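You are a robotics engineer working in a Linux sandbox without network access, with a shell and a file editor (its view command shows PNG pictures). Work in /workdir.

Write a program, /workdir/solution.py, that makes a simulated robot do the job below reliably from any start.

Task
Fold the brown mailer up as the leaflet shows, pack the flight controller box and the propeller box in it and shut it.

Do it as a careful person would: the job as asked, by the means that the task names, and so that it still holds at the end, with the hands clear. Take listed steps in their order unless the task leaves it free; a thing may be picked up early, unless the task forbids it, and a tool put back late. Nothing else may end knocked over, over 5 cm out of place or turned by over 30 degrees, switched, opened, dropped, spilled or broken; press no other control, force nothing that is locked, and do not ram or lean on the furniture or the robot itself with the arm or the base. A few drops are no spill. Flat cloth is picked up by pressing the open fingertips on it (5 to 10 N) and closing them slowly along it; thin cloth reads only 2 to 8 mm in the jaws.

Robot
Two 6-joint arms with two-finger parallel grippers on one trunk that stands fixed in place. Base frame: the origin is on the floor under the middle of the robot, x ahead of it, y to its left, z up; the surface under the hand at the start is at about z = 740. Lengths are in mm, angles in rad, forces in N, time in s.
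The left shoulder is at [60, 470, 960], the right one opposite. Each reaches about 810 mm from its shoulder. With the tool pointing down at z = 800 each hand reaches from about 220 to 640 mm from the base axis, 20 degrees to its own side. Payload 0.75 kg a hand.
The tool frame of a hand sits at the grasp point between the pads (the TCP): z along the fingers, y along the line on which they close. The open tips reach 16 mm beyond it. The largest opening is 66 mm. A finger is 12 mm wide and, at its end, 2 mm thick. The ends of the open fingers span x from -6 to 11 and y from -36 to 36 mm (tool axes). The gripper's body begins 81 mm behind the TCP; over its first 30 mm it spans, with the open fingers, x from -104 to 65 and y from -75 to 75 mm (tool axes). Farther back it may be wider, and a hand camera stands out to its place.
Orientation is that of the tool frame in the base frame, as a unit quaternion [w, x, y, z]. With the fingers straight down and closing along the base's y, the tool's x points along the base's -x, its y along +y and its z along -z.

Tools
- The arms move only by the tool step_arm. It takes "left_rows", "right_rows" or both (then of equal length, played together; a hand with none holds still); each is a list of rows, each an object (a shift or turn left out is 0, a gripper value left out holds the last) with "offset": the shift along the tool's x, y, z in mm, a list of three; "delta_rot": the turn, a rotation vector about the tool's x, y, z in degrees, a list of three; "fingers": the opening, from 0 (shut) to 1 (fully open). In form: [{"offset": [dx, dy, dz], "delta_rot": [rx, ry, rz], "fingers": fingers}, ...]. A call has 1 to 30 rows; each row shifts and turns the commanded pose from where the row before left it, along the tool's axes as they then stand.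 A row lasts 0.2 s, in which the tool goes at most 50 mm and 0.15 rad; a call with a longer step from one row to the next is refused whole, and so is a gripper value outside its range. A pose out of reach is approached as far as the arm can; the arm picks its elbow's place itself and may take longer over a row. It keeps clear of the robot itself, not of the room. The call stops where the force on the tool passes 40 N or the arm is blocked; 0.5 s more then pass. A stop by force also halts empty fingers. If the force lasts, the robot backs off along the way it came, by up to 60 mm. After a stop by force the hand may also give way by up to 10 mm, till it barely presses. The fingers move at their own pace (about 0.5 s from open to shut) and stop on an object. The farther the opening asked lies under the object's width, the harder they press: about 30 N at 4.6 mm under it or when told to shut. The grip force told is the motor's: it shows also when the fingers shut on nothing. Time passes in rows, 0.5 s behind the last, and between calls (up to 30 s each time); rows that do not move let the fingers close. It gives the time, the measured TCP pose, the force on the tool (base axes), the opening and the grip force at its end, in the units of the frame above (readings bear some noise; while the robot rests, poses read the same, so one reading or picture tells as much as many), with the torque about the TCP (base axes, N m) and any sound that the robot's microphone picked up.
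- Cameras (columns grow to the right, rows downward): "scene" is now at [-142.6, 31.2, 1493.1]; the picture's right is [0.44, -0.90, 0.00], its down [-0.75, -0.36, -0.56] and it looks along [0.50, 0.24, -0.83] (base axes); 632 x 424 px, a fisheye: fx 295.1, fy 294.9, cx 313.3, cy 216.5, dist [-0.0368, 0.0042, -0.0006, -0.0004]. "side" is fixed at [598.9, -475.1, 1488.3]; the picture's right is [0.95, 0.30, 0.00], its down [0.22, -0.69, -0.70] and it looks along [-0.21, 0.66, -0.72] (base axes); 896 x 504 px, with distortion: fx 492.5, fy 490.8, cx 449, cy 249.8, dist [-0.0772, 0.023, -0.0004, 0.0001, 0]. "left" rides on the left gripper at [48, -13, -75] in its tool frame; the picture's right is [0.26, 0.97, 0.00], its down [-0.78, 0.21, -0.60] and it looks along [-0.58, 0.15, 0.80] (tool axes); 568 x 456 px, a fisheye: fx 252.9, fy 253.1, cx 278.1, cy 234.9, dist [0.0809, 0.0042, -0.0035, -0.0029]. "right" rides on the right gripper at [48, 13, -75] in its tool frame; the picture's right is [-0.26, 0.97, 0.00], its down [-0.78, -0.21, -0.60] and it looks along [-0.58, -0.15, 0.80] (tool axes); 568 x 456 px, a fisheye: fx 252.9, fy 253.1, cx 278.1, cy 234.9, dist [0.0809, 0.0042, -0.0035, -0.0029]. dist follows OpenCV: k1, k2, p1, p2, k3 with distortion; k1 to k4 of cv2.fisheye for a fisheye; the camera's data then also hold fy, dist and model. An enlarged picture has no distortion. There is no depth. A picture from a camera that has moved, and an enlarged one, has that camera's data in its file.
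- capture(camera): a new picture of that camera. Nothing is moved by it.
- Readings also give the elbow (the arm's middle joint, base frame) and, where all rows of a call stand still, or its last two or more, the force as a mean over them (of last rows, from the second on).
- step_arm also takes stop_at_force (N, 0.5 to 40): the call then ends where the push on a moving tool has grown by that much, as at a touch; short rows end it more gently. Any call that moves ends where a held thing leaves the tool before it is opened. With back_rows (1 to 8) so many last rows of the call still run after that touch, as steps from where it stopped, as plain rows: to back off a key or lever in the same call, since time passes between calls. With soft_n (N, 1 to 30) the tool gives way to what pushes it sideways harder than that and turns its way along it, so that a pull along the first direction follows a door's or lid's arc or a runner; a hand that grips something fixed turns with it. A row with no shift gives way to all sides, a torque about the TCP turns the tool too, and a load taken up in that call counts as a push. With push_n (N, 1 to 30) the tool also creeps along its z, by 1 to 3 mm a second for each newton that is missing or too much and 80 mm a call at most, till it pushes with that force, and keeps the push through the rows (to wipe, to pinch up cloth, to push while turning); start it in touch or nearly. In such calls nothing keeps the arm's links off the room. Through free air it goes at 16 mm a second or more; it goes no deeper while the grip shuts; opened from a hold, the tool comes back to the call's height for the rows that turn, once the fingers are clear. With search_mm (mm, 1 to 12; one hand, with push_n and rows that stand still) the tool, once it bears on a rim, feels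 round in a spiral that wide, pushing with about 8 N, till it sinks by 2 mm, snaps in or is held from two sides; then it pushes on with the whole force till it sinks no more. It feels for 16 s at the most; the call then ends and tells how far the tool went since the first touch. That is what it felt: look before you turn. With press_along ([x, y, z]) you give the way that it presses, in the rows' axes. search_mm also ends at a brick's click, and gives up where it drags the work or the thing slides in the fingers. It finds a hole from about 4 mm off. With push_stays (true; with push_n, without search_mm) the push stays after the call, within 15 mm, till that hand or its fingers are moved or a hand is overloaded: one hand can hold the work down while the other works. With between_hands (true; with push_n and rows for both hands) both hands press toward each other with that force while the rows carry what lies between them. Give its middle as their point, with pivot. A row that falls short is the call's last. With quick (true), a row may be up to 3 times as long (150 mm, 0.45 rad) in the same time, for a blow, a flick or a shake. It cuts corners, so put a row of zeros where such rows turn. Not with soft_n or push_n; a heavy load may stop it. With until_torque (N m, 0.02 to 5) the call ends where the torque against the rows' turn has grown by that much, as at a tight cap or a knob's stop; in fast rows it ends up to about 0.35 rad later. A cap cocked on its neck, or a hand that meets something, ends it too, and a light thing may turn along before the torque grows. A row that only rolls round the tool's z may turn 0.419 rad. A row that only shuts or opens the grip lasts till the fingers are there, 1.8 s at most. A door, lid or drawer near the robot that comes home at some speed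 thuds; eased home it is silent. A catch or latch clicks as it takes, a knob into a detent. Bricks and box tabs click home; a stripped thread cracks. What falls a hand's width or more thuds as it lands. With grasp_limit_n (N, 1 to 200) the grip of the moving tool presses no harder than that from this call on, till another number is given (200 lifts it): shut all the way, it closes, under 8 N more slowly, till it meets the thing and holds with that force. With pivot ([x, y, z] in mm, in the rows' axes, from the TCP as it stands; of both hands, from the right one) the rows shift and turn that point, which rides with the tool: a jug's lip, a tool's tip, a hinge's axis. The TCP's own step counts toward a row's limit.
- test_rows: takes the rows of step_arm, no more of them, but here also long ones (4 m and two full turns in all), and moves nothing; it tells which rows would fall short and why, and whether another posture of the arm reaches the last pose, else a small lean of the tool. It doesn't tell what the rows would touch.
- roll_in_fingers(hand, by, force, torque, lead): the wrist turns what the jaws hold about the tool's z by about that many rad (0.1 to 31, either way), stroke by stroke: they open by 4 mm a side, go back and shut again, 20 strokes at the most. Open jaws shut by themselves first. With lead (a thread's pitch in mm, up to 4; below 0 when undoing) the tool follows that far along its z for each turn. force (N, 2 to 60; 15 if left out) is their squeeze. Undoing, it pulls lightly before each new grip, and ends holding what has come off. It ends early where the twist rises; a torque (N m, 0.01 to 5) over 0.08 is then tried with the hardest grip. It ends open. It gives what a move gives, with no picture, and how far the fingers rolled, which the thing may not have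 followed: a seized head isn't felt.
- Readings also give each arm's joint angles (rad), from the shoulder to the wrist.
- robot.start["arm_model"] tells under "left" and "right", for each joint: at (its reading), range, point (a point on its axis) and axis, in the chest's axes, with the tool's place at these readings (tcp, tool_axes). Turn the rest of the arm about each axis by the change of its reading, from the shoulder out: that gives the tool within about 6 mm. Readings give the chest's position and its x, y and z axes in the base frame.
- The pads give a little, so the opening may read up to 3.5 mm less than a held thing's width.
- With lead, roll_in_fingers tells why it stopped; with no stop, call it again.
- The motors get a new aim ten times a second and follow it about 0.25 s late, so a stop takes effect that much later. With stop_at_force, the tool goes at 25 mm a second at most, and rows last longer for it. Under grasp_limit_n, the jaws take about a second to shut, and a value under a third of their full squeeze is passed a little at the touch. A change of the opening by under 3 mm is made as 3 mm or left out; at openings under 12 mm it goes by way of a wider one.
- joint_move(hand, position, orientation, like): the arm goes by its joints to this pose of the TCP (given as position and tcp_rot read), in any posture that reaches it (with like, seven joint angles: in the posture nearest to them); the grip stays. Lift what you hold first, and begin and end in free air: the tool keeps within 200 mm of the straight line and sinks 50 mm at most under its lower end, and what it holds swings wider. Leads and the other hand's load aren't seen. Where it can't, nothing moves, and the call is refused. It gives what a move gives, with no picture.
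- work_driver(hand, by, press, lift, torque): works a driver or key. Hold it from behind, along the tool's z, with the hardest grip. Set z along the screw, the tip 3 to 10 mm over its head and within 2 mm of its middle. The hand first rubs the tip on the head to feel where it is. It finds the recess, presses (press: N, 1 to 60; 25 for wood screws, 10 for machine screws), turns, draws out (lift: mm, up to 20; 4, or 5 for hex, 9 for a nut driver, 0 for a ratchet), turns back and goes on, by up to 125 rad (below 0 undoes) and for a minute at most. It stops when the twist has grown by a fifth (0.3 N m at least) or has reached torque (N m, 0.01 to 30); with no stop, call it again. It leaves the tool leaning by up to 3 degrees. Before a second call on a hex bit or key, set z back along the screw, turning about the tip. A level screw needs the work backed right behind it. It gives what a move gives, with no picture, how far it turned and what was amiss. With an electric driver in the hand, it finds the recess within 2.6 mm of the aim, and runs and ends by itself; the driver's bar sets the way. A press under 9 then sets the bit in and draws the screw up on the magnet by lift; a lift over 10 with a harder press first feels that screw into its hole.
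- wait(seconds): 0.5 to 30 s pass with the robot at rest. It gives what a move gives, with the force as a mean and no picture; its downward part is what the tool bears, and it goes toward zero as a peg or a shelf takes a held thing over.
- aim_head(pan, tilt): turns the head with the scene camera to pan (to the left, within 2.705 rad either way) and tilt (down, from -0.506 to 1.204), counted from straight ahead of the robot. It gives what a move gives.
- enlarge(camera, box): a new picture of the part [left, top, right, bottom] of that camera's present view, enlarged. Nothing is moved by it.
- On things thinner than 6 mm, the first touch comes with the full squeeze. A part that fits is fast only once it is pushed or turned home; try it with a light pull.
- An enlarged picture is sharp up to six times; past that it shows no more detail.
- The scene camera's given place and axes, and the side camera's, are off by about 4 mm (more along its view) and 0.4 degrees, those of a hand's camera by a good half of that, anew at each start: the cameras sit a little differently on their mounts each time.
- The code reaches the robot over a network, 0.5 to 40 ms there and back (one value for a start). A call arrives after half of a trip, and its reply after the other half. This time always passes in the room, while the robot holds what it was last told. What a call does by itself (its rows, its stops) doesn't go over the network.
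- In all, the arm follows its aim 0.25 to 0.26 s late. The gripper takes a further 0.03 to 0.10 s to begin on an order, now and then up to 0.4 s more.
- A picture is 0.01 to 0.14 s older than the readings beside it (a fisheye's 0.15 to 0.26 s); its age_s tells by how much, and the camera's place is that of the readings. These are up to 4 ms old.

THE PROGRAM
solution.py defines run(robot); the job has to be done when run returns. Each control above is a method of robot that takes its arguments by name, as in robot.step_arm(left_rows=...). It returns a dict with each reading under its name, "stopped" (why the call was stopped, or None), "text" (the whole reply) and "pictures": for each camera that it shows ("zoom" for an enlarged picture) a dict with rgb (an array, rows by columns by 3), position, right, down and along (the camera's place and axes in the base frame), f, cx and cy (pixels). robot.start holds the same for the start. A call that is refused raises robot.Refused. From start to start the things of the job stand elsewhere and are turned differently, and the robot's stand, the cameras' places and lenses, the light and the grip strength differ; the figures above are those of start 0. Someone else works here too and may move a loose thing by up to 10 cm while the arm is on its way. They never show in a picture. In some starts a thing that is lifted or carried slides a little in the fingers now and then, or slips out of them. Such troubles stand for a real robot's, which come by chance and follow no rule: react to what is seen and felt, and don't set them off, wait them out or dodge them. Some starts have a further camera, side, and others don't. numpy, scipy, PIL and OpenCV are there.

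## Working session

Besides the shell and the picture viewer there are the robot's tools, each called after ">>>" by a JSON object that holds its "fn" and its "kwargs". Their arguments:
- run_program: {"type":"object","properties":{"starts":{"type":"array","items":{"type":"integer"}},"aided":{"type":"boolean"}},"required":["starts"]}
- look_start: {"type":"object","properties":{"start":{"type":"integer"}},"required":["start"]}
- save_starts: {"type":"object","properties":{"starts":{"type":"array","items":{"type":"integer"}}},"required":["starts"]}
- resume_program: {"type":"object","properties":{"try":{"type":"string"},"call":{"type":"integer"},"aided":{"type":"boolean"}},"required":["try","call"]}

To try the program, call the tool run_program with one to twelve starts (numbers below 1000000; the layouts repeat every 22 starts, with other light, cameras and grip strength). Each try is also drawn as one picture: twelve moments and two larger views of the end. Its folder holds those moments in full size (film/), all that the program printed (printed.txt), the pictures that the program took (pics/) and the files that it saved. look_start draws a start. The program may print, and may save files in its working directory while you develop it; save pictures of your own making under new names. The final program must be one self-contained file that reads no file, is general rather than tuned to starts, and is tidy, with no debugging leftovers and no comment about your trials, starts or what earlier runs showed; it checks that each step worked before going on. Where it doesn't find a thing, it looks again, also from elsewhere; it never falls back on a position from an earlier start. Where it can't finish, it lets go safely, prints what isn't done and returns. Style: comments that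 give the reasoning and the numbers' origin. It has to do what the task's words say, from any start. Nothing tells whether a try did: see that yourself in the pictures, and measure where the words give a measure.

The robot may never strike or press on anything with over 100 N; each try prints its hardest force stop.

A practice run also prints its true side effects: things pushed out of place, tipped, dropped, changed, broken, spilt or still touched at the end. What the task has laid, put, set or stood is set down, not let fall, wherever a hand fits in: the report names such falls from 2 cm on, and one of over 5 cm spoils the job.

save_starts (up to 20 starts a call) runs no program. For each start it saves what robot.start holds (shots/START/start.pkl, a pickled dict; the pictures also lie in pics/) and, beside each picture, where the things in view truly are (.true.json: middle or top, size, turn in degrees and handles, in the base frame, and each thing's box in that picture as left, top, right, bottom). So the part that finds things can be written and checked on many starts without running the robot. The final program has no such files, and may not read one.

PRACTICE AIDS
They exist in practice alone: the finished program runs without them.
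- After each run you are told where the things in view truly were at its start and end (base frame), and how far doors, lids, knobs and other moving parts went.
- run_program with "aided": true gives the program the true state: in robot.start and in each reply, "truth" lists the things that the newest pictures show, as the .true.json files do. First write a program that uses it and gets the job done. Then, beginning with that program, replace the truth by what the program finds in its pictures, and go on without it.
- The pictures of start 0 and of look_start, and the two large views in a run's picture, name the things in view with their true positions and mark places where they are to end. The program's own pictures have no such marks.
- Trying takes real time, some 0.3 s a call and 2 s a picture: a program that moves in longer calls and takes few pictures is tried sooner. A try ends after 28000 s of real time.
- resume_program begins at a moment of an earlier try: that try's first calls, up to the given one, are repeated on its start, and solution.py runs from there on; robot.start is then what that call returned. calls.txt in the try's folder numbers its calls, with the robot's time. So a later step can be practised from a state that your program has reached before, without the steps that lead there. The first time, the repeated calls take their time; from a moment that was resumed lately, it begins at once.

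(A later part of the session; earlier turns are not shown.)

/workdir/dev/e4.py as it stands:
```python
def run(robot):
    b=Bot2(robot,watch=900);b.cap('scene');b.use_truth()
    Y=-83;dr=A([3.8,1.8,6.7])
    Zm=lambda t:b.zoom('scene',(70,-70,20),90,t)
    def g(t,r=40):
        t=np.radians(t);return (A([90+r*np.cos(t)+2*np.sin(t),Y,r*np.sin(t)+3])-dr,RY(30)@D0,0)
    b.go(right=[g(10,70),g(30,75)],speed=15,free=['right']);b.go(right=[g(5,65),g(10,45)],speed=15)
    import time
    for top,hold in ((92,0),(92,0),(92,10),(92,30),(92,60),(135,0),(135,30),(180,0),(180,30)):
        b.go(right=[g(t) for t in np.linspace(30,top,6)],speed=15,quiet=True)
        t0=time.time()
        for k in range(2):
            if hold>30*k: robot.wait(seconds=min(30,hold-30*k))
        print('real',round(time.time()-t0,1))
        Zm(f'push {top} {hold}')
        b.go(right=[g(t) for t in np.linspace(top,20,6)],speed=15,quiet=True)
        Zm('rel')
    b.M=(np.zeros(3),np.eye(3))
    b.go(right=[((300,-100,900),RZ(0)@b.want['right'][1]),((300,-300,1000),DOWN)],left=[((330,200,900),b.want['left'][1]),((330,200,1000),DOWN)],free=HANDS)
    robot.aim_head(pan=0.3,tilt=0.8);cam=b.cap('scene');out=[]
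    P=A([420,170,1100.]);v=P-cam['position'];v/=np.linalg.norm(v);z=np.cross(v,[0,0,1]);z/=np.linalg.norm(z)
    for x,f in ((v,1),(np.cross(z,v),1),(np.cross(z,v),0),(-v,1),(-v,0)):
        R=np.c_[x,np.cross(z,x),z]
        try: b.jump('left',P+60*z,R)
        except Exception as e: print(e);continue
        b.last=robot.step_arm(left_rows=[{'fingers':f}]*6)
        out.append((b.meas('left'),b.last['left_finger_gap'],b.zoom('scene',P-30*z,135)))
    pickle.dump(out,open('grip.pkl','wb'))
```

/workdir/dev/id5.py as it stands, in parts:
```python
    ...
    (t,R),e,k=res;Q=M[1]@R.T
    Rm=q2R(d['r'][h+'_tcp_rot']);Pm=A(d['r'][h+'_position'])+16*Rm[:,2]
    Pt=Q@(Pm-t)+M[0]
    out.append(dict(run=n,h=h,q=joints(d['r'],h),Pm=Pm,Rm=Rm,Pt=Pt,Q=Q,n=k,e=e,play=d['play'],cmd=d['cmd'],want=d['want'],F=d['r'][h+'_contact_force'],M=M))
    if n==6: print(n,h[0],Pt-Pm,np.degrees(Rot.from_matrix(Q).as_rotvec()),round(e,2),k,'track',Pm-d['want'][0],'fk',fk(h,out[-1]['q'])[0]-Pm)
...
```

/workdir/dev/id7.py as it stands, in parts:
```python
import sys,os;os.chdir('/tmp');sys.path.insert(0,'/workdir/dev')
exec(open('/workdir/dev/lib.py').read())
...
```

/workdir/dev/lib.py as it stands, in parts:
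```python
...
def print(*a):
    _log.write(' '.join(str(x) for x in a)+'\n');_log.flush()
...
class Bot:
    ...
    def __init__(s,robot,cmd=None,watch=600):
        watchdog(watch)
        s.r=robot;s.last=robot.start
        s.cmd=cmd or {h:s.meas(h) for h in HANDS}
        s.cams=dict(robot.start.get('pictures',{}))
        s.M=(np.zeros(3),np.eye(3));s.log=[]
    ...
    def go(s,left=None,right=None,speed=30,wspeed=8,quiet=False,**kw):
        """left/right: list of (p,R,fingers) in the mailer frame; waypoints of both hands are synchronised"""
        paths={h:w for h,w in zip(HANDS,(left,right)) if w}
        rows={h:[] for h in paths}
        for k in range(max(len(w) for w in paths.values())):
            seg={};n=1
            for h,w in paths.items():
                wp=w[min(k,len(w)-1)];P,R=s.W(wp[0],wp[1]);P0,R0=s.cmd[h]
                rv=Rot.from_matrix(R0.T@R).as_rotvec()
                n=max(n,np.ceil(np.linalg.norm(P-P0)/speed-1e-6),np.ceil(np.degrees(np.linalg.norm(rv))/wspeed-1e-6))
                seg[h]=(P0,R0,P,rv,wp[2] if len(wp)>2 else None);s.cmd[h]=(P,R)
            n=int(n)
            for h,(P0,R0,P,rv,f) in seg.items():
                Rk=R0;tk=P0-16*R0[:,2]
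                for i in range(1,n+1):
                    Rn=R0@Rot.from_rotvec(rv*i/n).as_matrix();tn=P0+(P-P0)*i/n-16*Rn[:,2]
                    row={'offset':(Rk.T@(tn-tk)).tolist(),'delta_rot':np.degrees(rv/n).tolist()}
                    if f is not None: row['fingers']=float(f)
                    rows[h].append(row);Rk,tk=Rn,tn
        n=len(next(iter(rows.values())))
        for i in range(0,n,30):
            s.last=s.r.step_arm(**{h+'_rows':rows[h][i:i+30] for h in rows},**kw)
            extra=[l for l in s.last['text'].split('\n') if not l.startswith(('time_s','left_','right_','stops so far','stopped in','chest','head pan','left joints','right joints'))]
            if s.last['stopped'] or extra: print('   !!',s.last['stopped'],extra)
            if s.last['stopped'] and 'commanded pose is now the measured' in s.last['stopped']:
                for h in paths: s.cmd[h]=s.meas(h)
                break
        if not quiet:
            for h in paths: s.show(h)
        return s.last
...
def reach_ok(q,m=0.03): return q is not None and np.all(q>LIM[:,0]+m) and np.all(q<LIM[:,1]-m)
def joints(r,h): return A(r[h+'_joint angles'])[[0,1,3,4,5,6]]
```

```bash
mkdir -p /workdir/src && cd /workdir && cat > src/a_geom.py <<'EOF'
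import numpy as np
import cv2
from scipy.ndimage import gaussian_filter, map_coordinates
from scipy.spatial.transform import Rotation

# ---------------------------------------------------------------------------------------------
# Small geometry helpers. Lengths are in mm; angles that describe the card or a hand's attitude
# are in degrees, joint angles in rad.
# ---------------------------------------------------------------------------------------------
X, Y, Z = np.eye(3)
TABLE = 740.0


class Trouble(Exception):
    """A step did not work and cannot be put right."""


def vec(*numbers):
    return np.array(numbers, float)


def unit(v):
    return v / np.linalg.norm(v)


def cos(degrees):
    return np.cos(np.radians(degrees))


def sin(degrees):
    return np.sin(np.radians(degrees))


def wrap(degrees):
    return (degrees + 180) % 360 - 180


def turn(rotvec):
    """Rotation matrix of a rotation vector in rad (Rodrigues)."""
    x, y, z = rotvec
    a = np.sqrt(x * x + y * y + z * z) + 1e-12
    k = np.array([[0, -z, y], [z, 0, -x], [-y, x, 0]]) / a
    return np.eye(3) + np.sin(a) * k + (1 - np.cos(a)) * k @ k


def about(axis, degrees):
    return turn(axis * np.radians(degrees))


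def rotvec_of(matrix):
    return Rotation.from_matrix(matrix).as_rotvec()


def attitude(azimuth, lean, spin):
    """Tool axes for a hand whose body leans by `lean` from the vertical toward `azimuth`.
    Before it leans, its fingers point down and its camera lies toward `spin`."""
    upright = about(Z, spin) @ np.diag([1.0, -1.0, -1.0])
    return about(vec(-sin(azimuth), cos(azimuth), 0), lean) @ upright

EOF
cat > src/b_arm.py <<'EOF'

# ---------------------------------------------------------------------------------------------
# The arms. All poses are those of the point midway between the fingertips.
# ---------------------------------------------------------------------------------------------
TIP = 16.0                                  # fingertips beyond the TCP
OPEN = 66.0                                 # largest opening
UPPER_ARM, FOREARM, HAND = vec(60, 0, 300), 300.0, 200.0 + TIP   # from robot.start["arm_model"]
# Joints: waist, shoulder, elbow, forearm roll, wrist pitch, wrist spin. The elbow and the wrist
# pitch are kept bent one way, which makes the inverse kinematics unique.
JOINT_RANGE = np.array([[-3.0, 3.0], [-1.8, 1.205], [0.3, 3.08], [-3.0, 3.0], [0.12, 2.17], [-3.02, 3.02]])
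# The joints are springs with friction, and they sag. These figures (N m/rad; mrad; mrad per N m
# of gravity torque) come from comparing commanded with read joint angles.
STIFFNESS = vec(58, 330, 180, 40, 110, 10)
DRAG, DRAG_UNDER_LOAD = vec(4.5, 0.3, 5.4, 2, 1.7, 3.8), vec(0, 1.4, 0.5, 0, 0, 0)
SAG = vec(0, 1.6, 1.7, 0, 5.8, 0)


class Pose:
    """A waypoint: fingertip place, tool axes, opening (None keeps it) and the force to exert."""

    def __init__(self, place, axes, gap=None, force=(0, 0, 0)):
        self.place, self.axes, self.gap = np.array(place, float), axes, gap
        self.force = np.array(force, float)


class Arm:
    """Kinematics of one arm, its calibration, and what it has last been told."""

    def __init__(self, name, reading):
        self.name, self.side = name, (1 if name == "right" else -1)
        self.shoulder = vec(60, -470 * self.side, 960)
        self.zero = np.zeros(6)             # true joint angles less the read ones
        self.restart(reading)

    def chain(self, q):
        """Fingertip place, tool axes, Jacobian and gravity torques at the joint angles q."""
        waist = turn(Z * self.side * q[0])
        upper = waist @ turn(Y * q[1])
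        elbow = self.shoulder + upper @ UPPER_ARM
        fore = upper @ turn(Y * q[2]) @ turn(Z * self.side * q[3])
        wrist = elbow + FOREARM * fore[:, 2]
        axes = fore @ turn(Y * q[4]) @ turn(Z * self.side * q[5])
        tip = wrist + HAND * axes[:, 2]
        spins = np.array([self.side * Z, waist[:, 1], waist[:, 1],
                          self.side * fore[:, 2], fore[:, 1], self.side * axes[:, 2]])
        pivots = np.array([self.shoulder, self.shoulder, elbow, wrist, wrist, wrist])
        jacobian = np.hstack([np.cross(spins, tip - pivots), spins]).T
        lifts = np.cross(spins, Z)
        torque = np.zeros(6)
        for joints, place, weight in ((2, elbow, 4), (3, wrist, 8), (6, wrist + 100 * axes[:, 2], 9)):
            torque[:joints] += weight * np.sum(lifts * (place - pivots), axis=1)[:joints] / 1000
        return tip, axes, jacobian, torque

    def solve(self, place, axes):
        """Joint angles that give this pose, or None if it is too far off."""
        d = place - HAND * axes[:, 2] - self.shoulder
        upper, crook = np.linalg.norm(UPPER_ARM), np.arctan2(UPPER_ARM[0], UPPER_ARM[2])
        c = (d @ d - upper ** 2 - FOREARM ** 2) / (2 * upper * FOREARM)
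        if abs(c) > 1:
            return None
        bend, waist = np.arccos(c), np.arctan2(d[1], d[0])
        shoulder = (np.arctan2(np.hypot(d[0], d[1]), d[2]) - crook
                    - np.arctan2(FOREARM * np.sin(bend), upper + FOREARM * c))
        m = (turn(Z * waist) @ turn(Y * (shoulder + bend + crook))).T @ axes
        return vec(self.side * waist, shoulder, bend + crook, self.side * np.arctan2(m[1, 2], m[0, 2]),
                   np.arccos(np.clip(m[2, 2], -1, 1)), self.side * np.arctan2(m[2, 1], -m[2, 0]))

    def joints_for(self, place, axes, margin=0.0):
        """Joint readings that put the hand truly at this pose, or None if it is out of reach."""
        q = self.solve(place, axes)
        if q is None:
            return None
        q = q - self.zero
        inside = np.all(q > JOINT_RANGE[:, 0] + margin) and np.all(q < JOINT_RANGE[:, 1] - margin)
        return q if inside else None

    def read_pose(self, reading):
        w, x, y, z = reading[self.name + "_tcp_rot"]
        axes = Rotation.from_quat([x, y, z, w]).as_matrix()
        return np.array(reading[self.name + "_position"]) + TIP * axes[:, 2], axes

    def read_joints(self, reading):
        """The joint angles, refined by the pose reading, which is given with more digits."""
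        q = np.delete(reading[self.name + "_joint angles"], 2)
        place, axes = self.read_pose(reading)
        tip, tool, jacobian, _ = self.chain(q)
        miss = np.r_[place - tip, 200 * rotvec_of(axes @ tool.T)]
        jacobian = jacobian * vec(1, 1, 1, 200, 200, 200)[:, None]
        return q + np.linalg.solve(jacobian.T @ jacobian + 400 * np.eye(6), jacobian.T @ miss)

    def true_pose(self, q):
        return self.chain(q + self.zero)[:2]

    def restart(self, reading):
        """Take the hand's present pose as the one that it was told to go to."""
        self.q, self.play, self.force = self.read_joints(reading), np.zeros(6), np.zeros(3)
        self.command = self.read_pose(reading)

    def aim(self):
        """The pose to command so that the soft joints come to rest at self.q and push with self.force."""
        _, _, jacobian, torque = self.chain(self.q)
        lead = (DRAG + DRAG_UNDER_LOAD * np.abs(torque)) * self.play - SAG * torque
        lead = lead + jacobian[:3].T @ self.force / STIFFNESS
        return self.chain(self.q + lead / 1000)[:2]

    def row_to(self, q, force, gap):
        """The row of step_arm that takes the hand on to the joint angles q."""
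        # A joint's friction turns round as soon as it is driven 2 mrad the other way.
        drive = q - self.q + self.chain(q)[2][:3].T @ (force - self.force) / STIFFNESS / 1000
        self.q, self.force, self.play = q, force, np.clip(self.play + drive / 0.002, -1, 1)
        (from_place, from_axes), (place, axes) = self.command, self.aim()
        self.command = place, axes
        shift = place - TIP * axes[:, 2] - from_place + TIP * from_axes[:, 2]
        row = {"offset": (from_axes.T @ shift).tolist(),
               "delta_rot": np.degrees(rotvec_of(from_axes.T @ axes)).tolist()}
        if gap is not None:
            row["fingers"] = float(np.clip(gap / OPEN, 0, 1))
        return row

    def trim(self, reading):
        """In free air, what the hand is off its aim is an error in our record of the command."""
        place, axes = self.read_pose(reading)
        want_place, want_axes = self.chain(self.q)[:2]
        slip = axes @ want_axes.T
        self.command = place + slip @ (self.command[0] - want_place), slip @ self.command[1]
        self.q = self.read_joints(reading)

    def way_to(self, pose, shares):
        """Joint angles along a straight line to the pose. In a large turn the tool's attitude follows
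        the joints, so that none of them is wound past its stop."""
        start, start_axes = self.true_pose(self.q)
        end = self.joints_for(pose.place, pose.axes)
        swing = rotvec_of(pose.axes @ start_axes.T)
        way = []
        for share in shares if end is not None else ():
            between = self.q + share * (end - self.q)
            by_joints = np.abs(end - self.q)[3:].max() > 0.8
            axes = self.true_pose(between)[1] if by_joints else turn(share * swing) @ start_axes
            q = self.joints_for(start + share * (pose.place - start), axes)
            way.append(q if q is not None else between)
        if not way:
            raise Trouble(f"the {self.name} hand cannot reach {np.round(pose.place)}")
        return way


class Hands:
    """Moves both arms along waypoints that are given in the base frame."""

    def __init__(self, robot):
        self.robot, self.reading = robot, robot.start
        self.left, self.right = Arm("left", robot.start), Arm("right", robot.start)

    def other(self, arm):
        return self.left if arm is self.right else self.right

    def where(self, arm):
        """The true pose of the hand, from the last reading."""
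        return arm.true_pose(arm.read_joints(self.reading))

    def gap(self, arm):
        return self.reading[arm.name + "_finger_gap"]

    def wait(self, seconds):
        self.reading = self.robot.wait(seconds=seconds)

    def move(self, paths, step=32.0, trim=(), **options):
        """paths maps arms to lists of waypoints, which the arms pass in step with each other; step is
        the travel per row (0.2 s). The arms in trim end in free air. Returns whether all rows ran."""
        rows = {arm: [] for arm in paths}
        for k in range(max(map(len, paths.values()))):
            goals = {arm: path[min(k, len(path) - 1)] for arm, path in paths.items()}
            count = max(self.rows_needed(arm, goal, step) for arm, goal in goals.items())
            shares = np.arange(1, count + 1) / count
            for arm, goal in goals.items():
                before = arm.force
                for share, q in zip(shares, arm.way_to(goal, shares)):
                    rows[arm].append(arm.row_to(q, before + share * (goal.force - before), goal.gap))
        for first in range(0, len(rows[arm]), 30):      # a call takes 30 rows
            part = {arm.name + "_rows": rows[arm][first:first + 30] for arm in rows}
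            self.reading = self.robot.step_arm(**part, **options)
            if self.reading["stopped"]:
                for arm in rows:
                    arm.restart(self.reading)
                return False
        for arm in trim:
            arm.trim(self.reading)
        return True

    @staticmethod
    def rows_needed(arm, goal, step):
        """Rows of at most `step` mm, 0.11 rad and 5 N leave room for the lead within a row's limits."""
        shares = np.arange(1, 9) / 8
        poses = [arm.chain(q)[:2] for q in [arm.q] + arm.way_to(goal, shares)]
        need = np.linalg.norm(goal.force - arm.force) / 5
        for (p0, r0), (p1, r1) in zip(poses, poses[1:]):
            need = max(need, 8 * np.linalg.norm(p1 - p0) / step, 8 * np.linalg.norm(rotvec_of(r1 @ r0.T)) / 0.11)
        return max(1, int(np.ceil(need - 0.05)))

EOF
cat > src/c_card.py <<'EOF'

# ---------------------------------------------------------------------------------------------
# The mailer. Its frame has the origin on the table under the middle of the base, x to the right,
# y toward the lid and z up. The outlines were measured in enlarged pictures of the flat blank.
# ---------------------------------------------------------------------------------------------
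CARD = 2.8                                  # thickness; the creases lie in its middle
WALL_Y, EAR_X, SIDE_X, WING_X = 56.5, 90.0, 93.3, 82.3     # creases on the flat blank
LID_Y, FLAP_Y, TOP_X, INNER_X = 119.4, 229.0, 156.4, 163.1
EAR_END, INNER_END, WING_END, FLAP_END = 142.5, 224.0, 136.0, 286.0
HEIGHT = LID_Y - WALL_Y


class Panel:
    """A flat piece of the blank: the panel that it hangs on, its crease and its outline."""

    def __init__(self, parent, crease_at, outward, outline):
        self.parent, self.pivot = parent, vec(*crease_at, CARD / 2)
        self.axis = np.cross(vec(*outward, 0), Z)       # a positive turn folds it up and inward
        self.outline = np.array(outline, float)


def blank():
    def mirrored(half):
        return half + [(-x, y) for x, y in reversed(half)]

    panels = {
        "base": Panel(None, (0, 0), (0, 0), mirrored([(SIDE_X, -WALL_Y), (SIDE_X, WALL_Y)])),
        "front": Panel("base", (0, -WALL_Y), (0, -1), mirrored(
            [(3, -109.9), (7, -112.4), (10, -LID_Y), (EAR_X, -LID_Y), (EAR_X, -WALL_Y)])),
        "back": Panel("base", (0, WALL_Y), (0, 1), mirrored([(EAR_X, WALL_Y), (EAR_X, LID_Y)])),
        "lid": Panel("back", (0, LID_Y), (0, 1), mirrored([(WING_X, LID_Y), (WING_X, FLAP_Y)])),
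        "flap": Panel("lid", (0, FLAP_Y), (0, 1), mirrored(
            [(77.5, FLAP_Y), (77.5, 262), (75.7, 271), (70.5, 279), (62.7, 284), (53.5, FLAP_END)])),
    }
    ear = [(EAR_X, 59.8), (138.5, 59.8), (EAR_END, 64), (EAR_END, 101.7), (117, 115.8), (EAR_X, 117.5)]
    inner = [(INNER_X, 54), (INNER_END, 51.2), (INNER_END, 40), (227.3, 38), (227.3, 20), (INNER_END, 18.5)]
    wing = [(WING_X, 122.5), (92, 124), (102, 129.5), (115, 141), (127, 155), (WING_END, 168.5),
            (WING_END, 203.5), (WING_X, 222.5)]
    for side, s in (("left", -1), ("right", 1)):
        def add(name, parent, x, outline):
            panels[f"{side} {name}"] = Panel(parent, (s * x, 0), (s, 0), [(s * u, v) for u, v in outline])

        add("front ear", "front", EAR_X, [(x, -y) for x, y in ear])
        add("back ear", "back", EAR_X, ear)
        add("outer", "base", SIDE_X, [(SIDE_X, -58), (TOP_X, -58), (TOP_X, 58), (SIDE_X, 58)])
        add("top", side + " outer", TOP_X, [(TOP_X, -54.2), (INNER_X, -54.2), (INNER_X, 54.2), (TOP_X, 54.2)])
        add("inner", side + " top", INNER_X, inner + [(x, -y) for x, y in reversed(inner)])
        add("wing", "lid", WING_X, wing)
    return panels


PANELS = blank()
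CREASES = [name for name in PANELS if name != "base"]


class Mailer:
    """Where the mailer lies and how far each crease is folded."""

    def __init__(self, x, y, heading, angles=None):
        self.origin, self.heading = vec(x, y, TABLE), heading   # heading: where its x axis points
        self.angles = dict.fromkeys(CREASES, 0.0) | (angles or {})

    @property
    def axes(self):
        return about(Z, self.heading)

    def local(self, place):
        return self.axes.T @ (place - self.origin)

    def pose(self, place, axes, gap=None, force=(0, 0, 0)):
        """A waypoint that is given in the mailer's frame."""
        frame = self.axes
        return Pose(self.origin + frame @ place, frame @ axes, gap, frame @ np.array(force, float))

    def panel_frames(self):
        """For each panel the rotation and shift that take it from the flat blank to the base frame."""
        frames = {"base": (self.axes, self.origin)}
        for name in CREASES:
            panel = PANELS[name]
            rotation, shift = frames[panel.parent]
            fold = about(panel.axis, self.angles[name])
            frames[name] = rotation @ fold, shift + rotation @ (panel.pivot - fold @ panel.pivot)
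        return frames

EOF
cat > dev/sim.py <<'EOF'
"""Local MuJoCo stand-in for the robot and the blank, to plan motions and clearances."""
import sys,numpy as np,mujoco,cv2
from scipy.spatial.transform import Rotation as Rot
from scipy.spatial import ConvexHull
def f(v,k=1e-3): return ' '.join('%.6g'%(x*k) for x in np.ravel(v))
class Sim:
    class Refused(Exception): pass
    def __init__(s,S,pose=(375,90,-90),angles=None,rest=None,kc=1.0,mu=1.0,mut=.45,seed=0,zero_err=0,neg=-30,boxes=None,hands=None):
        s.S=S;s.rng=np.random.default_rng(seed);A=np.array;assets=[];s.neg=neg
        def hull(name,pts,cls,extra=''):
            assets.append(f'<mesh name="{name}" vertex="{f(pts)}"/>');return f'<geom name="{name}" type="mesh" mesh="{name}" class="{cls}" {extra}/>'
        def box(name,lo,hi,cls):
            lo,hi=A(lo,float),A(hi,float);return f'<geom name="{name}" type="box" pos="{f((lo+hi)/2)}" size="{f(abs(hi-lo)/2)}" class="{cls}"/>'
        s.len={}
        def panel(n):
            p=S.PANELS[n];o=p.outline.copy()
            if n.endswith('inner'): o[:,0]=np.clip(o[:,0],-224,224)
            if n=='base': j='<freejoint name="free"/>'
            else:
                out=np.cross(S.Z,p.axis)[:2];d=(o-p.pivot[:2])@out;L=np.ptp(o[abs(d)<.1]@p.axis[:2]);s.len[n]=L
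                k=kc*1.5e-3*57.3*L/180
                j=f'<joint name="{n}" pos="{f(p.pivot)}" axis="{f(p.axis,1)}" stiffness="{k}" damping="{k*.03}" armature="2e-6" range="{neg} {172 if n[-3:]!="top" else 120}" solreflimit="0.004 1" solimplimit=".99 .999 .001"/>'
            lo,hi=o.min(0),o.max(0)
            if n in('base','front','back','lid') or n.endswith(('outer','top')): g=box('c '+n,[*lo,0],[*hi,2.8],'card')
            else: g=hull('c '+n,[(x,y,z) for x,y in o for z in(0,2.8)],'card')
            return j+g+''.join(f'<body name="{c}">{panel(c)}</body>' for c in S.PANELS if S.PANELS[c].parent==n)
        arms='';act=''
        for h,sg in(('left',-1),('right',1)):
            fing=''
            for k,t in enumerate((-1,1)):
                pts=[(x,t*y,z) for z,xs,ys in((0,(-6,5),(0,2)),(-4,(-6.5,5.5),(0,2.6)),(-58,(-28,21),(6,27)),(-69,(-32,24),(7.5,28)),(-92,(-24,14),(7.5,28))) for x in xs for y in ys]
                fing+=f'<body gravcomp="1"><joint name="{h}f{k}" type="slide" axis="0 {t} 0" range="-.002 .033" armature=".3" damping="60"/>{hull(f"{h} finger{k}",pts,"finger")}</body>'
                act+=f'<position name="{h}f{k}" joint="{h}f{k}" kp="13000" forcerange="-30 30"/>'
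            K=S.STIFFNESS;fr=K*A([4.5,12,8,2,1.7,3.8])/1000;arm=[.1,.3,.15,.03,.03,.005];dm=[9,35,16,3,6,.6]
            J=lambda i,ax:f'<joint name="{h}{i}" axis="{ax}" armature="{arm[i]}" damping="{dm[i]}" frictionloss="{fr[i]}" solreffriction="0.004 1" solimpfriction=".999 .9999 .001"/>'
            for i in range(6): act+=f'<position name="{h}{i}" joint="{h}{i}" kp="{K[i]}"/>'
            arms+=f'''<body gravcomp="1" pos="{f([60,-470*sg,960])}">{J(0,f"0 0 {sg}")}{J(1,"0 1 0")}<geom name="{h} upper" type="capsule" fromto="0 0 0 0 0 .3" size=".028" class="arm"/>
<body gravcomp="1" pos=".06 0 .3">{J(2,"0 1 0")}{J(3,f"0 0 {sg}")}<geom name="{h} forearm" type="capsule" fromto="0 0 0 0 0 .3" size=".03" class="arm"/>
<body gravcomp="1" pos="0 0 .3">{J(4,"0 1 0")}{J(5,f"0 0 {sg}")}<geom name="{h} wrist" type="capsule" fromto="0 0 0 0 0 .05" size=".03" class="arm"/>
<body name="{h}" gravcomp="1" pos="0 0 .216">{box(h+" rail",[-24,-76,-115],[14,76,-90],"arm")}{box(h+" motor",[-42,-30,-150],[20,30,-115],"arm")}{box(h+" d405",[-118,-21,-156],[-63,21,-112],"arm")}{box(h+" mount",[-70,-12,-150],[-40,12,-130],"arm")}
{box(h+" fisheye",[36,13*sg-14,-112],[65,13*sg+14,-85],"arm")}{fing}</body></body></body></body>'''
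        bx=''
        for i,(size,(x,y,a)) in enumerate(zip(((68,52,18),(92,40,18)),boxes or((520,-150,0),(450,480,0)))):
            bx+=f'<body name="box{i}" pos="{f([x,y,749.05])}" euler="0 0 {a}"><freejoint/><geom name="c box{i}" type="box" size="{f(A(size)/2)}" class="card" rgba=".2 {.4+.4*i} {.9-.6*i} 1" density="600"/></body>'
        xml=f'''<mujoco><option timestep="0.002" cone="elliptic" impratio="10" integrator="implicitfast" tolerance="1e-7" iterations="40"><flag multiccd="enable"/></option>
<default><geom solref="0.004 1" solimp=".99 .999 .0005" friction="{mut}"/><default class="card"><geom density="160" rgba=".8 .62 .38 1"/></default>
<default class="arm"><geom density="500" rgba=".35 .35 .4 1"/></default><default class="finger"><geom density="500" friction="{mu}" rgba=".2 .3 .6 1"/></default><default class="room"><geom rgba=".6 .6 .6 1"/></default></default>
<worldbody>{box("table",[228-60*0,-900,700],[900,700,740],"room")}{box("plate",[-200,-420,780],[170,420,833],"room")}{box("packs",[236,-360,740],[392,-169,758],"room")}
<body name="base" pos="{f([pose[0],pose[1],740.02])}" euler="0 0 {pose[2]}">{panel("base")}</body>{arms}{bx}</worldbody><asset>{"".join(assets)}</asset><actuator>{act}</actuator>
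<equality>{"".join(f'<joint joint1="{h}f0" joint2="{h}f1" solref="0.004 1" solimp=".99 .999 .001"/>' for h in("left","right"))}</equality>
<contact>{"".join(f'<exclude body1="{h} outer" body2="{h} inner"/>' for h in("left","right"))}</contact></mujoco>'''
        s.m=m=mujoco.MjModel.from_xml_string(xml);s.d=d=mujoco.MjData(m)
        s.gn=[m.geom(i).name for i in range(m.ngeom)]
        for i,n in enumerate(s.gn):
            if n.startswith('left '): m.geom_contype[i]=2;m.geom_conaffinity[i]=1|4
            elif n.startswith('right '): m.geom_contype[i]=4;m.geom_conaffinity[i]=1|2
        for b in range(m.nbody):
            g=m.geom_bodyid==b;m.body_contype[b]=np.bitwise_or.reduce(m.geom_contype[g]);m.body_conaffinity[b]=np.bitwise_or.reduce(m.geom_conaffinity[g])
        s.ci=A([m.joint(n).qposadr[0] for n in S.CREASES]);s.rest=A([(rest or angles or {}).get(n,0.) for n in S.CREASES],float)
        d.qpos[s.ci]=np.radians([(angles or {}).get(n,0) for n in S.CREASES])
        s.arm={};s.cmd={};s.qi={};s.ai={};s.zero={};s.fing={};s.aim={}
        for h,p in(('left',(380,350,1000)),('right',(300,-60,980))):
            a=S.Arm.__new__(S.Arm);a.name=h;a.side=1 if h=='right' else -1;a.shoulder=A([60,-470*a.side,960.]);s.arm[h]=a
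            s.cmd[h]=(A(p,float),np.diag([-1.,1,-1]));q=a.solve(*s.cmd[h]);s.qi[h]=[m.joint(f'{h}{i}').qposadr[0] for i in range(6)];s.ai[h]=[m.actuator(f'{h}{i}').id for i in range(6)]
            s.zero[h]=s.rng.normal(size=6)*A([1.5,1.5,2,4,4,6])/1000*zero_err;d.qpos[s.qi[h]]=q;s.aim[h]=q;s.setq(h,q);s.fing[h]=33.
            for k in(0,1): d.joint(f'{h}f{k}').qpos=.033;d.actuator(f'{h}f{k}').ctrl=.033
        s.fgoal=dict(s.fing);s.hits={};s.near={};s.frames=[];s.film=0;s.view=(-60,35);s.latched=set();s.ncall=0;s.peak=0
        s.body=[i for i,n in enumerate(s.gn) if n.startswith(('left ','right ')) and 'finger' not in n and 'upper' not in n]
        s.run(.6);s.start=s.read()
    def setq(s,h,q): s.d.ctrl[s.ai[h]]=q+s.zero[h]+s.S.SAG*s.arm[h].chain(q)[3]/1000
    def ang(s): return dict(zip(s.S.CREASES,np.degrees(s.d.qpos[s.ci])))
    def mailer(s):
        b=s.d.body('base');R=b.xmat.reshape(3,3);M=s.S.Mailer(b.xpos[0]*1e3,b.xpos[1]*1e3,np.degrees(np.arctan2(R[1,0],R[0,0])),s.ang());M.tilt=np.degrees(np.arccos(min(1,R[2,2])));return M
    def tick(s):
        m,d=s.m,s.d;a=np.degrees(d.qpos[s.ci])
        s.rest=np.maximum(s.rest,np.minimum(.52*a,.62*(a-16)));s.rest+=np.maximum(0,np.minimum(.61*a,.7*(a-16))-s.rest)*.02/5
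        s.rest=np.minimum(s.rest,a+np.maximum(20,.4*s.rest));m.qpos_spring[s.ci]=np.radians(s.rest)
        A=s.ang()
        for h in s.fing:
            s.fing[h]+=np.clip(s.fgoal[h]-s.fing[h],-1.3,1.3)
            for k in(0,1): d.actuator(f'{h}f{k}').ctrl=s.fing[h]/1000
            if h not in s.latched and A[h+' top']+A[h+' inner']>174 and abs(A[h+' outer']-90)<6:
                s.latched.add(h);print('   [click',h,']')
                for n in('outer','top','inner'): m.jnt_range[m.joint(f'{h} {n}').id]=np.radians([89.5,90.5])
        mujoco.mj_step(m,d,10)
        for i in range(d.ncon):
            c=d.contact[i];n1,n2=s.gn[c.geom1],s.gn[c.geom2]
            for x,y in((n1,n2),(n2,n1)):
                if x.startswith(('left ','right ')):
                    F=np.zeros(6);mujoco.mj_contactForce(m,d,i,F);k=(x.replace('finger0','f').replace('finger1','f'),y);s.hits[k]=max(s.hits.get(k,0),F[0]);break
        s.n=getattr(s,'n',0)+1
        if s.n%15==0:
            for i in s.body:
                for j in np.nonzero(np.linalg.norm(d.geom_xpos-d.geom_xpos[i],axis=1)-m.geom_rbound-m.geom_rbound[i]<.012)[0]:
                    if s.gn[j][:5]!=s.gn[i][:5]:
                        e=mujoco.mj_geomDistance(m,d,i,j,.012,None)*1e3
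                        if e<11.9: k=(s.gn[i],s.gn[j]);s.near[k]=min(s.near.get(k,99),e)
        if s.film and s.n%int(s.film*50)==0: s.snap()
    def run(s,T):
        for _ in range(int(round(T/.02))): s.tick()
    def force(s,h):
        q=s.d.qpos[s.qi[h]];J=s.arm[h].chain(q)[2].copy();J[:3]/=1000;tau=s.d.actuator_force[s.ai[h]]
        return -np.linalg.solve(J@J.T+1e-5*np.eye(6),J@tau)[:3]
    def read(s,stopped=None):
        r={'stopped':stopped,'text':'','time_s':s.d.time,'pictures':{}}
        for h,a in s.arm.items():
            q=s.d.qpos[s.qi[h]]-s.zero[h];P,R=a.chain(q)[:2];x=Rot.from_matrix(R).as_quat()
            r.update({h+'_position':(P-16*R[:,2]).round(1).tolist(),h+'_tcp_rot':x[[3,0,1,2]].round(3).tolist(),h+'_joint angles':np.insert(q,2,0).round(3).tolist(),h+'_contact_force':s.force(h).round(1).tolist(),
              h+'_finger_gap':round(2e3*s.d.joint(h+'f0').qpos[0],1),h+'_finger_force':0})
        return r
    def step_arm(s,left_rows=None,right_rows=None,**kw):
        s.ncall+=1;rows={h:r for h,r in(('left',left_rows),('right',right_rows)) if r};n=len(next(iter(rows.values())));assert n<=30
        for k in range(n):
            q0=dict(s.aim)
            for h,rr in rows.items():
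                r=rr[k];o=np.array(r.get('offset',[0,0,0]));w=np.radians(r.get('delta_rot',[0,0,0]))
                if np.linalg.norm(o)>50 or np.linalg.norm(w)>.15: raise s.Refused(f'{h} row {k} {r}')
                P,R=s.cmd[h];R1=R@Rot.from_rotvec(w).as_matrix();s.cmd[h]=(P-16*R[:,2]+R@o+16*R1[:,2],R1);q=s.arm[h].solve(*s.cmd[h])
                if q is None or q[1]>1.2217 or abs(q[5])>3.054 or q[4]>2.199: print('   [out of reach]',h,q);q=s.aim[h] if q is None else q
                if np.abs(q-s.aim[h]).max()>.5: print('   [joint jump]',h,q-s.aim[h])
                s.aim[h]=q
                if 'fingers' in r: s.fgoal[h]=33*r['fingers'] if r['fingers']>0 else -1.
            for i in range(1,11):
                for h in rows: s.setq(h,q0[h]+(s.aim[h]-q0[h])*i/10)
                s.tick()
            for h in rows:
                F=np.linalg.norm(s.force(h));
                if max([v for k_,v in s.hits.items() if k_[0].startswith(h)]+[0])>25: s.peak=max(s.peak,F)
        s.run(.5);return s.read()
    def wait(s,seconds): s.ncall+=1;s.run(seconds);return s.read()
    def aim_head(s,**k): s.ncall+=1;return s.read()
    def report(s,tag=''):
        M=s.mailer();ab=lambda n:''.join(w[0] for w in n.split()).upper() if ' ' in n else n
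        print(f'[{tag}] t{s.d.time:.0f} M({M.origin[0]:.0f},{M.origin[1]:.0f},{M.heading:.0f}) tilt{M.tilt:.0f}',' '.join(f'{ab(n)}={a:.0f}/{r:.0f}' for (n,a),r in zip(M.angles.items(),s.rest) if abs(a)>2 or r>2))
        if s.hits: print('      hits',', '.join(f'{a}~{b.replace("c ","")} {v:.1f}' for (a,b),v in s.hits.items() if v>.02))
        if s.near: print('      NEAR',', '.join(f'{a}~{b.replace("c ","")} {v:.0f}' for (a,b),v in s.near.items()))
        s.hits={};s.near={}
    def snap(s,tag='',W=300,H=240,half=210):
        m,d=s.m,s.d;az,el=np.radians(s.view);M=s.mailer();az+=np.radians(-90);c=(M.origin+[0,0,80])/1e3
        v=np.array([np.cos(az)*np.cos(el),np.sin(az)*np.cos(el),np.sin(el)]);eye=c+v*1.5;r=np.cross([0,0,1],v);r/=np.linalg.norm(r);u=np.cross(v,r)
        x,y=np.meshgrid(np.linspace(-1,1,W),np.linspace(1,-1,H)*H/W);D=-v+(x[...,None]*r+y[...,None]*u)*half/1500;D/=np.linalg.norm(D,axis=2,keepdims=True)
        gid=np.zeros(W*H,np.int32);dist=np.zeros(W*H);nrm=np.zeros(W*H*3);m.geom_group[s.gn.index('plate')]=1
        mujoco.mj_multiRay(m,d,eye,D.ravel(),np.array([1,0,0,0,0,0],np.uint8),1,-1,gid,dist,nrm,W*H,10)
        sh=.45+.55*np.abs(nrm.reshape(-1,3)@np.array([.3,.45,.84]));im=np.where(gid[:,None]>=0,m.geom_rgba[gid,2::-1]*sh[:,None],1).reshape(H,W,3)*255
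        g=gid.reshape(H,W);e=(g!=np.roll(g,1,0))|(g!=np.roll(g,1,1));im[e]*=.5;im=im.astype(np.uint8).copy()
        cv2.putText(im,f'{d.time:.1f} {tag}',(4,14),0,.45,(0,0,255),1);s.frames.append(im)
    def save(s,path='/workdir/view/s.png',cols=4):
        F=s.frames
        if not F: return
        F=F+[F[0]*0]*(-len(F)%cols);cv2.imwrite(path,np.vstack([np.hstack(F[i:i+cols]) for i in range(0,len(F),cols)]))
EOF
cat > dev/t0.py <<'EOF'
import types,time,sys;sys.path.insert(0,'/workdir/dev')
import numpy as np;np.set_printoptions(precision=1,suppress=True)
S=types.ModuleType('S');exec(''.join(open(f'/workdir/src/{n}.py').read() for n in('a_geom','b_arm','c_card')),S.__dict__)
from sim import Sim
t=time.time();r=Sim(S,angles={'back':60,'front':93,'left front ear':40});H=S.Hands(r);M=r.mailer();r.report();print(time.time()-t)
R=S.attitude(-20,45,180);p=S.vec(65,-25,20)
print(H.move({H.right:[M.pose(p+[0,0,100],R,0),M.pose(p,R,0)]},trim=[H.right]),M.local(H.where(H.right)[0]))
H.move({H.right:[M.pose(S.vec(65,-25,4),R,0),M.pose(S.vec(65,-25,3),R,0,(0,0,-20))]},step=5);print(M.local(H.where(H.right)[0]),r.force('right'));r.report();print(time.time()-t)
r.snap();r.view=(-150,25);r.snap();r.save(cols=2);print(time.time()-t,r.m.body_subtreemass[r.m.body('base').id])
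EOF
python3 dev/t0.py
```

```text
[] t1 M(375,90,-90) tilt0 front=93/93 back=50/60 lid=-6/0 LFE=40/40
0.0580754280090332
True [58.1 -6.3 49.3]
[52.9  2.  48.6] [-12.  -29.1  92.8]
[] t9 M(378,96,-90) tilt1 front=96/93 back=49/60 lid=-6/0 LFE=39/40 LO=-2/0 LT=2/0 RFE=19/2 RT=4/0
      hits right f~right front ear 78.4
0.9290938377380371
1.0384392738342285 0.05300114649449059
```

View /workdir/view/s.png

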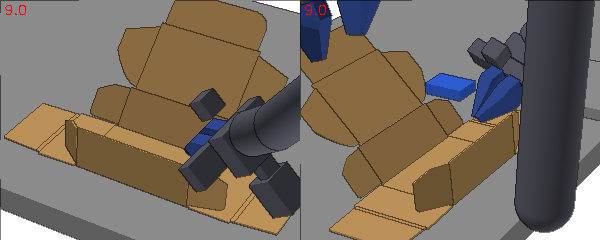

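```bash
cd /workdir && cat > src/e_fold.py <<'EOF'

class Folder:
    """The folding steps. Places are written for the right hand; the left hand mirrors them."""

    def __init__(self, hands, eyes):
        self.hands, self.eyes = hands, eyes
        self.left, self.right = hands.left, hands.right

    @property
    def mailer(self):
        return self.eyes.mailer

    def at(self, arm, place, stance, gap=0.0, force=(0, 0, 0), finger=None):
        """A waypoint. stance is (azimuth, lean, spin) as in attitude(). With `finger`, a direction,
        place is that of the fingertip on that side rather than of the middle between the two."""
        mirror = vec(arm.side, 1, 1)
        azimuth, lean, spin = stance
        axes = attitude(azimuth, lean, spin)
        place = np.array(place, float)
        if finger is not None:
            place = place - np.sign(axes[:, 1] @ finger) * axes[:, 1] * gap / 2
        axes = mirror[:, None] * axes * vec(1, arm.side, 1)
        return self.mailer.pose(place * mirror, axes, gap, np.array(force, float) * mirror)

    def tip(self, arm, finger=None):
        """Where the hand, or one fingertip, truly is, in the terms of at()."""
        place, axes = self.hands.where(arm)
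        mirror = vec(arm.side, 1, 1)
        place, across = self.mailer.local(place) * mirror, self.mailer.axes.T @ axes[:, 1] * mirror
        if finger is not None:
            place = place + np.sign(across @ finger) * across * self.hands.gap(arm) / 2
        return place

    def go(self, arm, path, step=32.0, free=False):
        return self.hands.move({arm: path}, step, trim=[arm] if free else [])

    def hold(self, arm, x, y, stance, newtons=20, brace=(0, 0, 0)):
        """Press the card down with shut fingers, which hover over the spot."""
        self.go(arm, [self.at(arm, (x, y, CARD + 12), stance)], 16, free=True)
        self.go(arm, [self.at(arm, (x, y, CARD + 1), stance, force=(0, 0, -8))], 5)
        touch = self.tip(arm)
        if abs(touch[2] - CARD - 1) > 5:
            raise Trouble("the holding hand did not come down on the card")
        self.go(arm, [self.at(arm, touch, stance, force=vec(0, 0, -newtons) + brace)])

    def pry(self, arm, crease, outward, reach, stance, degrees):
        """Raise a panel that lies flat. No finger gets under it, so one fingertip stands on the table,
        pushes against the panel's edge and takes it along by friction on an arc about the crease."""
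        def pose(radius, angle, force, lift=0.0):
            along = outward * cos(angle) + Z * sin(angle)
            return self.at(arm, crease + radius * along + lift * Z, stance, 30, force, outward)

        self.go(arm, [pose(reach + 6, 0, 0 * Z, 11)], 16, free=True)
        self.go(arm, [pose(reach + 6, 0, -4 * Z)], 4)
        floor = self.tip(arm, outward)[2]
        trace("floor", self.tip(arm, outward))
        crease = vec(crease[0], crease[1], floor)
        self.go(arm, [pose(reach + 6, 0, -2 * Z - 2 * outward), pose(reach, 0, -2 * Z - 8 * outward)], 3)
        trace("edge", self.tip(arm, outward))
        radius = (self.tip(arm, outward) - crease) @ outward
        arc = [pose(radius, a, -6 * (outward * cos(a) + Z * sin(a)) * min(1, (degrees + 8 - a) / 20) + Z)
               for a in np.r_[0, 3, np.arange(8, degrees + 1, 6.0)]]
        self.go(arm, arc, 7)
        trace("pried", self.tip(arm, outward))

    def fold_back_wall(self):
        arm, holder = self.left, self.right
        steady, upright, flat = (-15, 48, 180), (0, 20, -90), (0, 63, -90)
        self.hands.move({holder: [self.at(holder, (90, -25, 130), steady), self.at(holder, (62, -20, 40), steady)],
                         arm: [self.at(arm, (150, 85, 130), upright, 30), self.at(arm, (140, 85, 40), upright, 30)]})
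        self.hold(holder, 62, -20, steady)
        self.pry(arm, vec(EAR_X, 85, 0), X, EAR_END - EAR_X, upright, 38)
        check("pried")

        def spatula(x, y, z, stance=flat):
            return self.at(arm, (x, y, z), stance, OPEN, finger=-Z + X)

        self.go(arm, [spatula(152, 90, 36, upright), spatula(158, 95, 16)], 20, free=True)
        check("ear")
        self.go(arm, [spatula(152, 95, 4.5), spatula(100, 100, 4.5), spatula(72, 100, 4.5)], 10)
        check("under")
        self.go(arm, [spatula(72, WALL_Y + 44 * cos(a), 4 + 44 * sin(a), (0, 63 + min(a, 20), -90))
                      for a in np.arange(10, 66, 9)], 8)
        check("65")
EOF
cat > dev/ts.py <<'EOF'
"""helpers for stand-in runs"""
import types,time,sys,glob;sys.path.insert(0,'/workdir/dev')
import numpy as np;np.set_printoptions(precision=1,suppress=True)
S=types.ModuleType('S')
for fn in sorted(glob.glob('/workdir/src/[a-z]_*.py')): exec(compile(open(fn).read(),fn,'exec'),S.__dict__)
from sim import Sim
class Eyes:
    def __init__(s,r): s.r=r;s.look()
    def look(s,*a,**k): s.mailer=s.r.mailer();return s.mailer
def setup(views=((-60,35),),quiet=False,**kw):
    r=Sim(S,**kw);H=S.Hands(r);F=S.Folder(H,Eyes(r))
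    def check(tag):
        r.report(tag)
        for v in views: r.view=v;r.snap(tag)
    S.check=check;S.trace=(lambda *a:None) if quiet else (lambda *a:print('   ',*a))
    return r,H,F
def attempt(r,*steps,cols=4):
    t=time.time()
    try:
        for s in steps: s()
    except Exception as e:
        import traceback;traceback.print_exc(limit=-3);S.check('ERR')
    r.save(cols=cols);print('real',round(time.time()-t,1),'calls',r.ncall)
EOF
cat > dev/t1.py <<'EOF'
from ts import *
r,H,F=setup(views=((-150,25),),pose=(380,90,-90))
attempt(r,F.fold_back_wall)
EOF
cd dev && python3 t1.py
```

```text
[ERR] t8 M(380,91,-90) tilt0 
      hits right d405~right inner 43.0
      NEAR right d405~right inner -0, right d405~table 2
real 1.0 calls 3Traceback (most recent call last):
  File "/workdir/dev/ts.py", line 20, in attempt
    for s in steps: s()
                    ~^^
  File "/workdir/src/e_fold.py", line 71, in fold_back_wall
    self.hold(holder, 62, -20, steady)
    ~~~~~~~~~^^^^^^^^^^^^^^^^^^^^^^^^^
  File "/workdir/src/e_fold.py", line 43, in hold
    raise Trouble("the holding hand did not come down on the card")
S.Trouble: the holding hand did not come down on the card
```

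```bash
cd /workdir && python3 - <<'EOF'
s=open('src/e_fold.py').read()
s=s.replace('''        azimuth, lean, spin = stance
        axes = attitude(azimuth, lean, spin)
''','''        axes = attitude(*stance) if isinstance(stance, tuple) else stance
''')
i=s.index('    def fold_back_wall')
s=s[:i]+'''    def fold_back_wall(self):
        arm, holder = self.left, self.right
        steady, upright = (-35, 35, 60), (0, 20, -90)
        self.hands.move({holder: [self.at(holder, (70, -25, 130), steady), self.at(holder, (40, -10, 40), steady)],
                         arm: [self.at(arm, (150, 85, 130), upright, 30), self.at(arm, (140, 85, 40), upright, 30)]})
        self.hold(holder, 40, -10, steady)
        self.pry(arm, vec(EAR_X, 85, 0), X, EAR_END - EAR_X, upright, 38)
        check("pried")

        def spatula(x, radius, height, angle=0):
            fold = about(X, angle)
            stance = fold @ attitude(min(25, angle / 2), 63 + min(17, angle / 2), -90 + min(25, angle / 2))
            return self.at(arm, vec(x, WALL_Y, 0) + fold @ vec(0, radius, height), stance, OPEN, finger=fold @ (X - Z))

        self.go(arm, [self.at(arm, (152, 90, 36), upright, 30, finger=X), spatula(158, 40, 16)], 20, free=True)
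        check("ear")
        self.go(arm, [spatula(152, 40, 4.5), spatula(100, 42, 4.5), spatula(72, 42, 4.5)], 10)
        check("under")
        self.go(arm, [spatula(72, 42, 4.5 - min(4.5, a / 10), a) for a in np.arange(10, 51, 10)], 8)
        check("50")
        self.go(arm, [spatula(72, 42, 0, a) for a in np.arange(60, 101, 10)], 8)
        check("100")
        self.go(arm, [spatula(72, 42, 0, 70), spatula(72, 42, 0, 45), spatula(170, 50, 0, 45)], 16)
        check("out")
'''
open('src/e_fold.py','w').write(s)
EOF
cd dev && python3 t1.py
```

```text
    floor [149.5  84.    0.7]
    edge [142.9  84.3   1. ]
    pried [131.9  84.6  33.5]
[pried] t15 M(381,91,-90) tilt0 LBE=38/14
      hits right f~base 16.2, left f~table 8.9, left f~left back ear 9.9
[ear] t18 M(381,91,-90) tilt0 LBE=13/14
      hits right f~base 10.7, left f~left back ear 0.8
[under] t20 M(381,90,-90) tilt0 back=9/0 lid=-8/0 LBE=23/14
      hits right f~base 25.5, left f~left back ear 3.3, left f~back 3.6, left f~table 4.0
      NEAR left rail~table 0
[50] t23 M(381,90,-91) tilt0 back=50/21 lid=-7/0 LBE=13/14
      hits right f~base 19.4, left f~back 2.9, left f~left back ear 3.0, left f~left wing 1.7
      NEAR left rail~table 3
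[ERR] t23 M(381,90,-91) tilt0 back=50/21 lid=-7/0 LBE=13/14
real 7.2 calls 11Traceback (most recent call last):
  File "/workdir/src/b_arm.py", line 172, in <genexpr>
    count = max(self.rows_needed(arm, goal, step) for arm, goal in goals.items())
                ~~~~~~~~~~~~~~~~^^^^^^^^^^^^^^^^^
  File "/workdir/src/b_arm.py", line 193, in rows_needed
    poses = [arm.chain(q)[:2] for q in [arm.q] + arm.way_to(goal, shares)]
                                                 ~~~~~~~~~~^^^^^^^^^^^^^^
  File "/workdir/src/b_arm.py", line 142, in way_to
    raise Trouble(f"the {self.name} hand cannot reach {np.round(pose.place)}")
S.Trouble: the left hand cannot reach [398. 157. 773.]
```

```bash
cd /workdir/dev && cat > t2.py <<'EOF'
from ts import *
from ts import S
r,H,F=setup(pose=(380,90,-90))
np.set_printoptions(precision=2)
def J(arm,p): 
    q=arm.solve(p.place,p.axes);return q
for a in(0,30,60,80,100):
  for az,ln in((0,60),(15,63),(25,63),(25,80),(35,63),(35,75)):
    fold=S.about(S.X,a);st=fold@S.attitude(az,ln,-90+az)
    p=F.at(H.left,S.vec(72,56.5,0)+fold@S.vec(0,42,0),st,66,finger=fold@(S.X-S.Z));print(a,az,ln,J(H.left,p))
EOF
python3 t2.py
```

```text
0 0 60 [ 0.32  0.83  1.67  1.47  0.97 -0.82]
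0 15 63 [ 0.29  0.95  1.44  1.25  1.22 -0.75]
0 25 63 [ 0.29  1.03  1.25  1.12  1.37 -0.7 ]
0 25 80 [ 0.23  1.19  1.13  1.31  1.6  -0.77]
0 35 63 [ 0.3   1.12  1.04  1.02  1.54 -0.66]
0 35 75 [ 0.26  1.26  0.91  1.16  1.7  -0.67]
30 0 60 [ 0.38  0.71  1.98  1.98  0.89 -1.7 ]
30 15 63 [ 0.34  0.73  1.82  1.54  0.93 -1.46]
30 25 63 [ 0.34  0.75  1.7   1.28  0.98 -1.31]
30 25 80 [ 0.26  0.92  1.52  1.3   1.32 -1.35]
30 35 63 [ 0.36  0.77  1.57  1.06  1.06 -1.18]
30 35 75 [ 0.3   0.9   1.43  1.1   1.3  -1.22]
60 0 60 [ 0.46  0.75  2.18  2.45  1.15 -2.54]
60 15 63 [ 0.41  0.66  2.11  2.11  0.91 -2.41]
60 25 63 [ 0.43  0.61  2.06  1.89  0.75 -2.26]
60 25 80 [ 0.31  0.73  1.87  1.52  1.05 -2.03]
60 35 63 [ 0.45  0.57  2.    1.58  0.64 -2.02]
60 35 75 [ 0.36  0.65  1.86  1.35  0.89 -1.87]
80 0 60 [ 0.5   0.88  2.21  2.59  1.44 -2.96]
80 15 63 [ 0.47  0.73  2.23  2.44  1.12 -2.98]
80 25 63 [ 0.5   0.64  2.23  2.39  0.89 -2.97]
80 25 80 [ 0.35  0.68  2.07  1.81  0.98 -2.6 ]
80 35 63 [ 0.53  0.56  2.21  2.32  0.66 -2.93]
80 35 75 [ 0.43  0.58  2.1   1.81  0.74 -2.55]
100 0 60 [0.53 1.05 2.15 2.61 1.71 2.96]
100 15 63 [0.53 0.88 2.25 2.61 1.41 2.87]
100 25 63 [0.57 0.77 2.3  2.69 1.21 2.81]
100 25 80 [0.4  0.71 2.2  2.15 1.05 3.08]
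100 35 63 [0.62 0.68 2.32 2.8  0.99 2.72]
100 35 75 [0.5  0.62 2.26 2.37 0.85 2.98]
```

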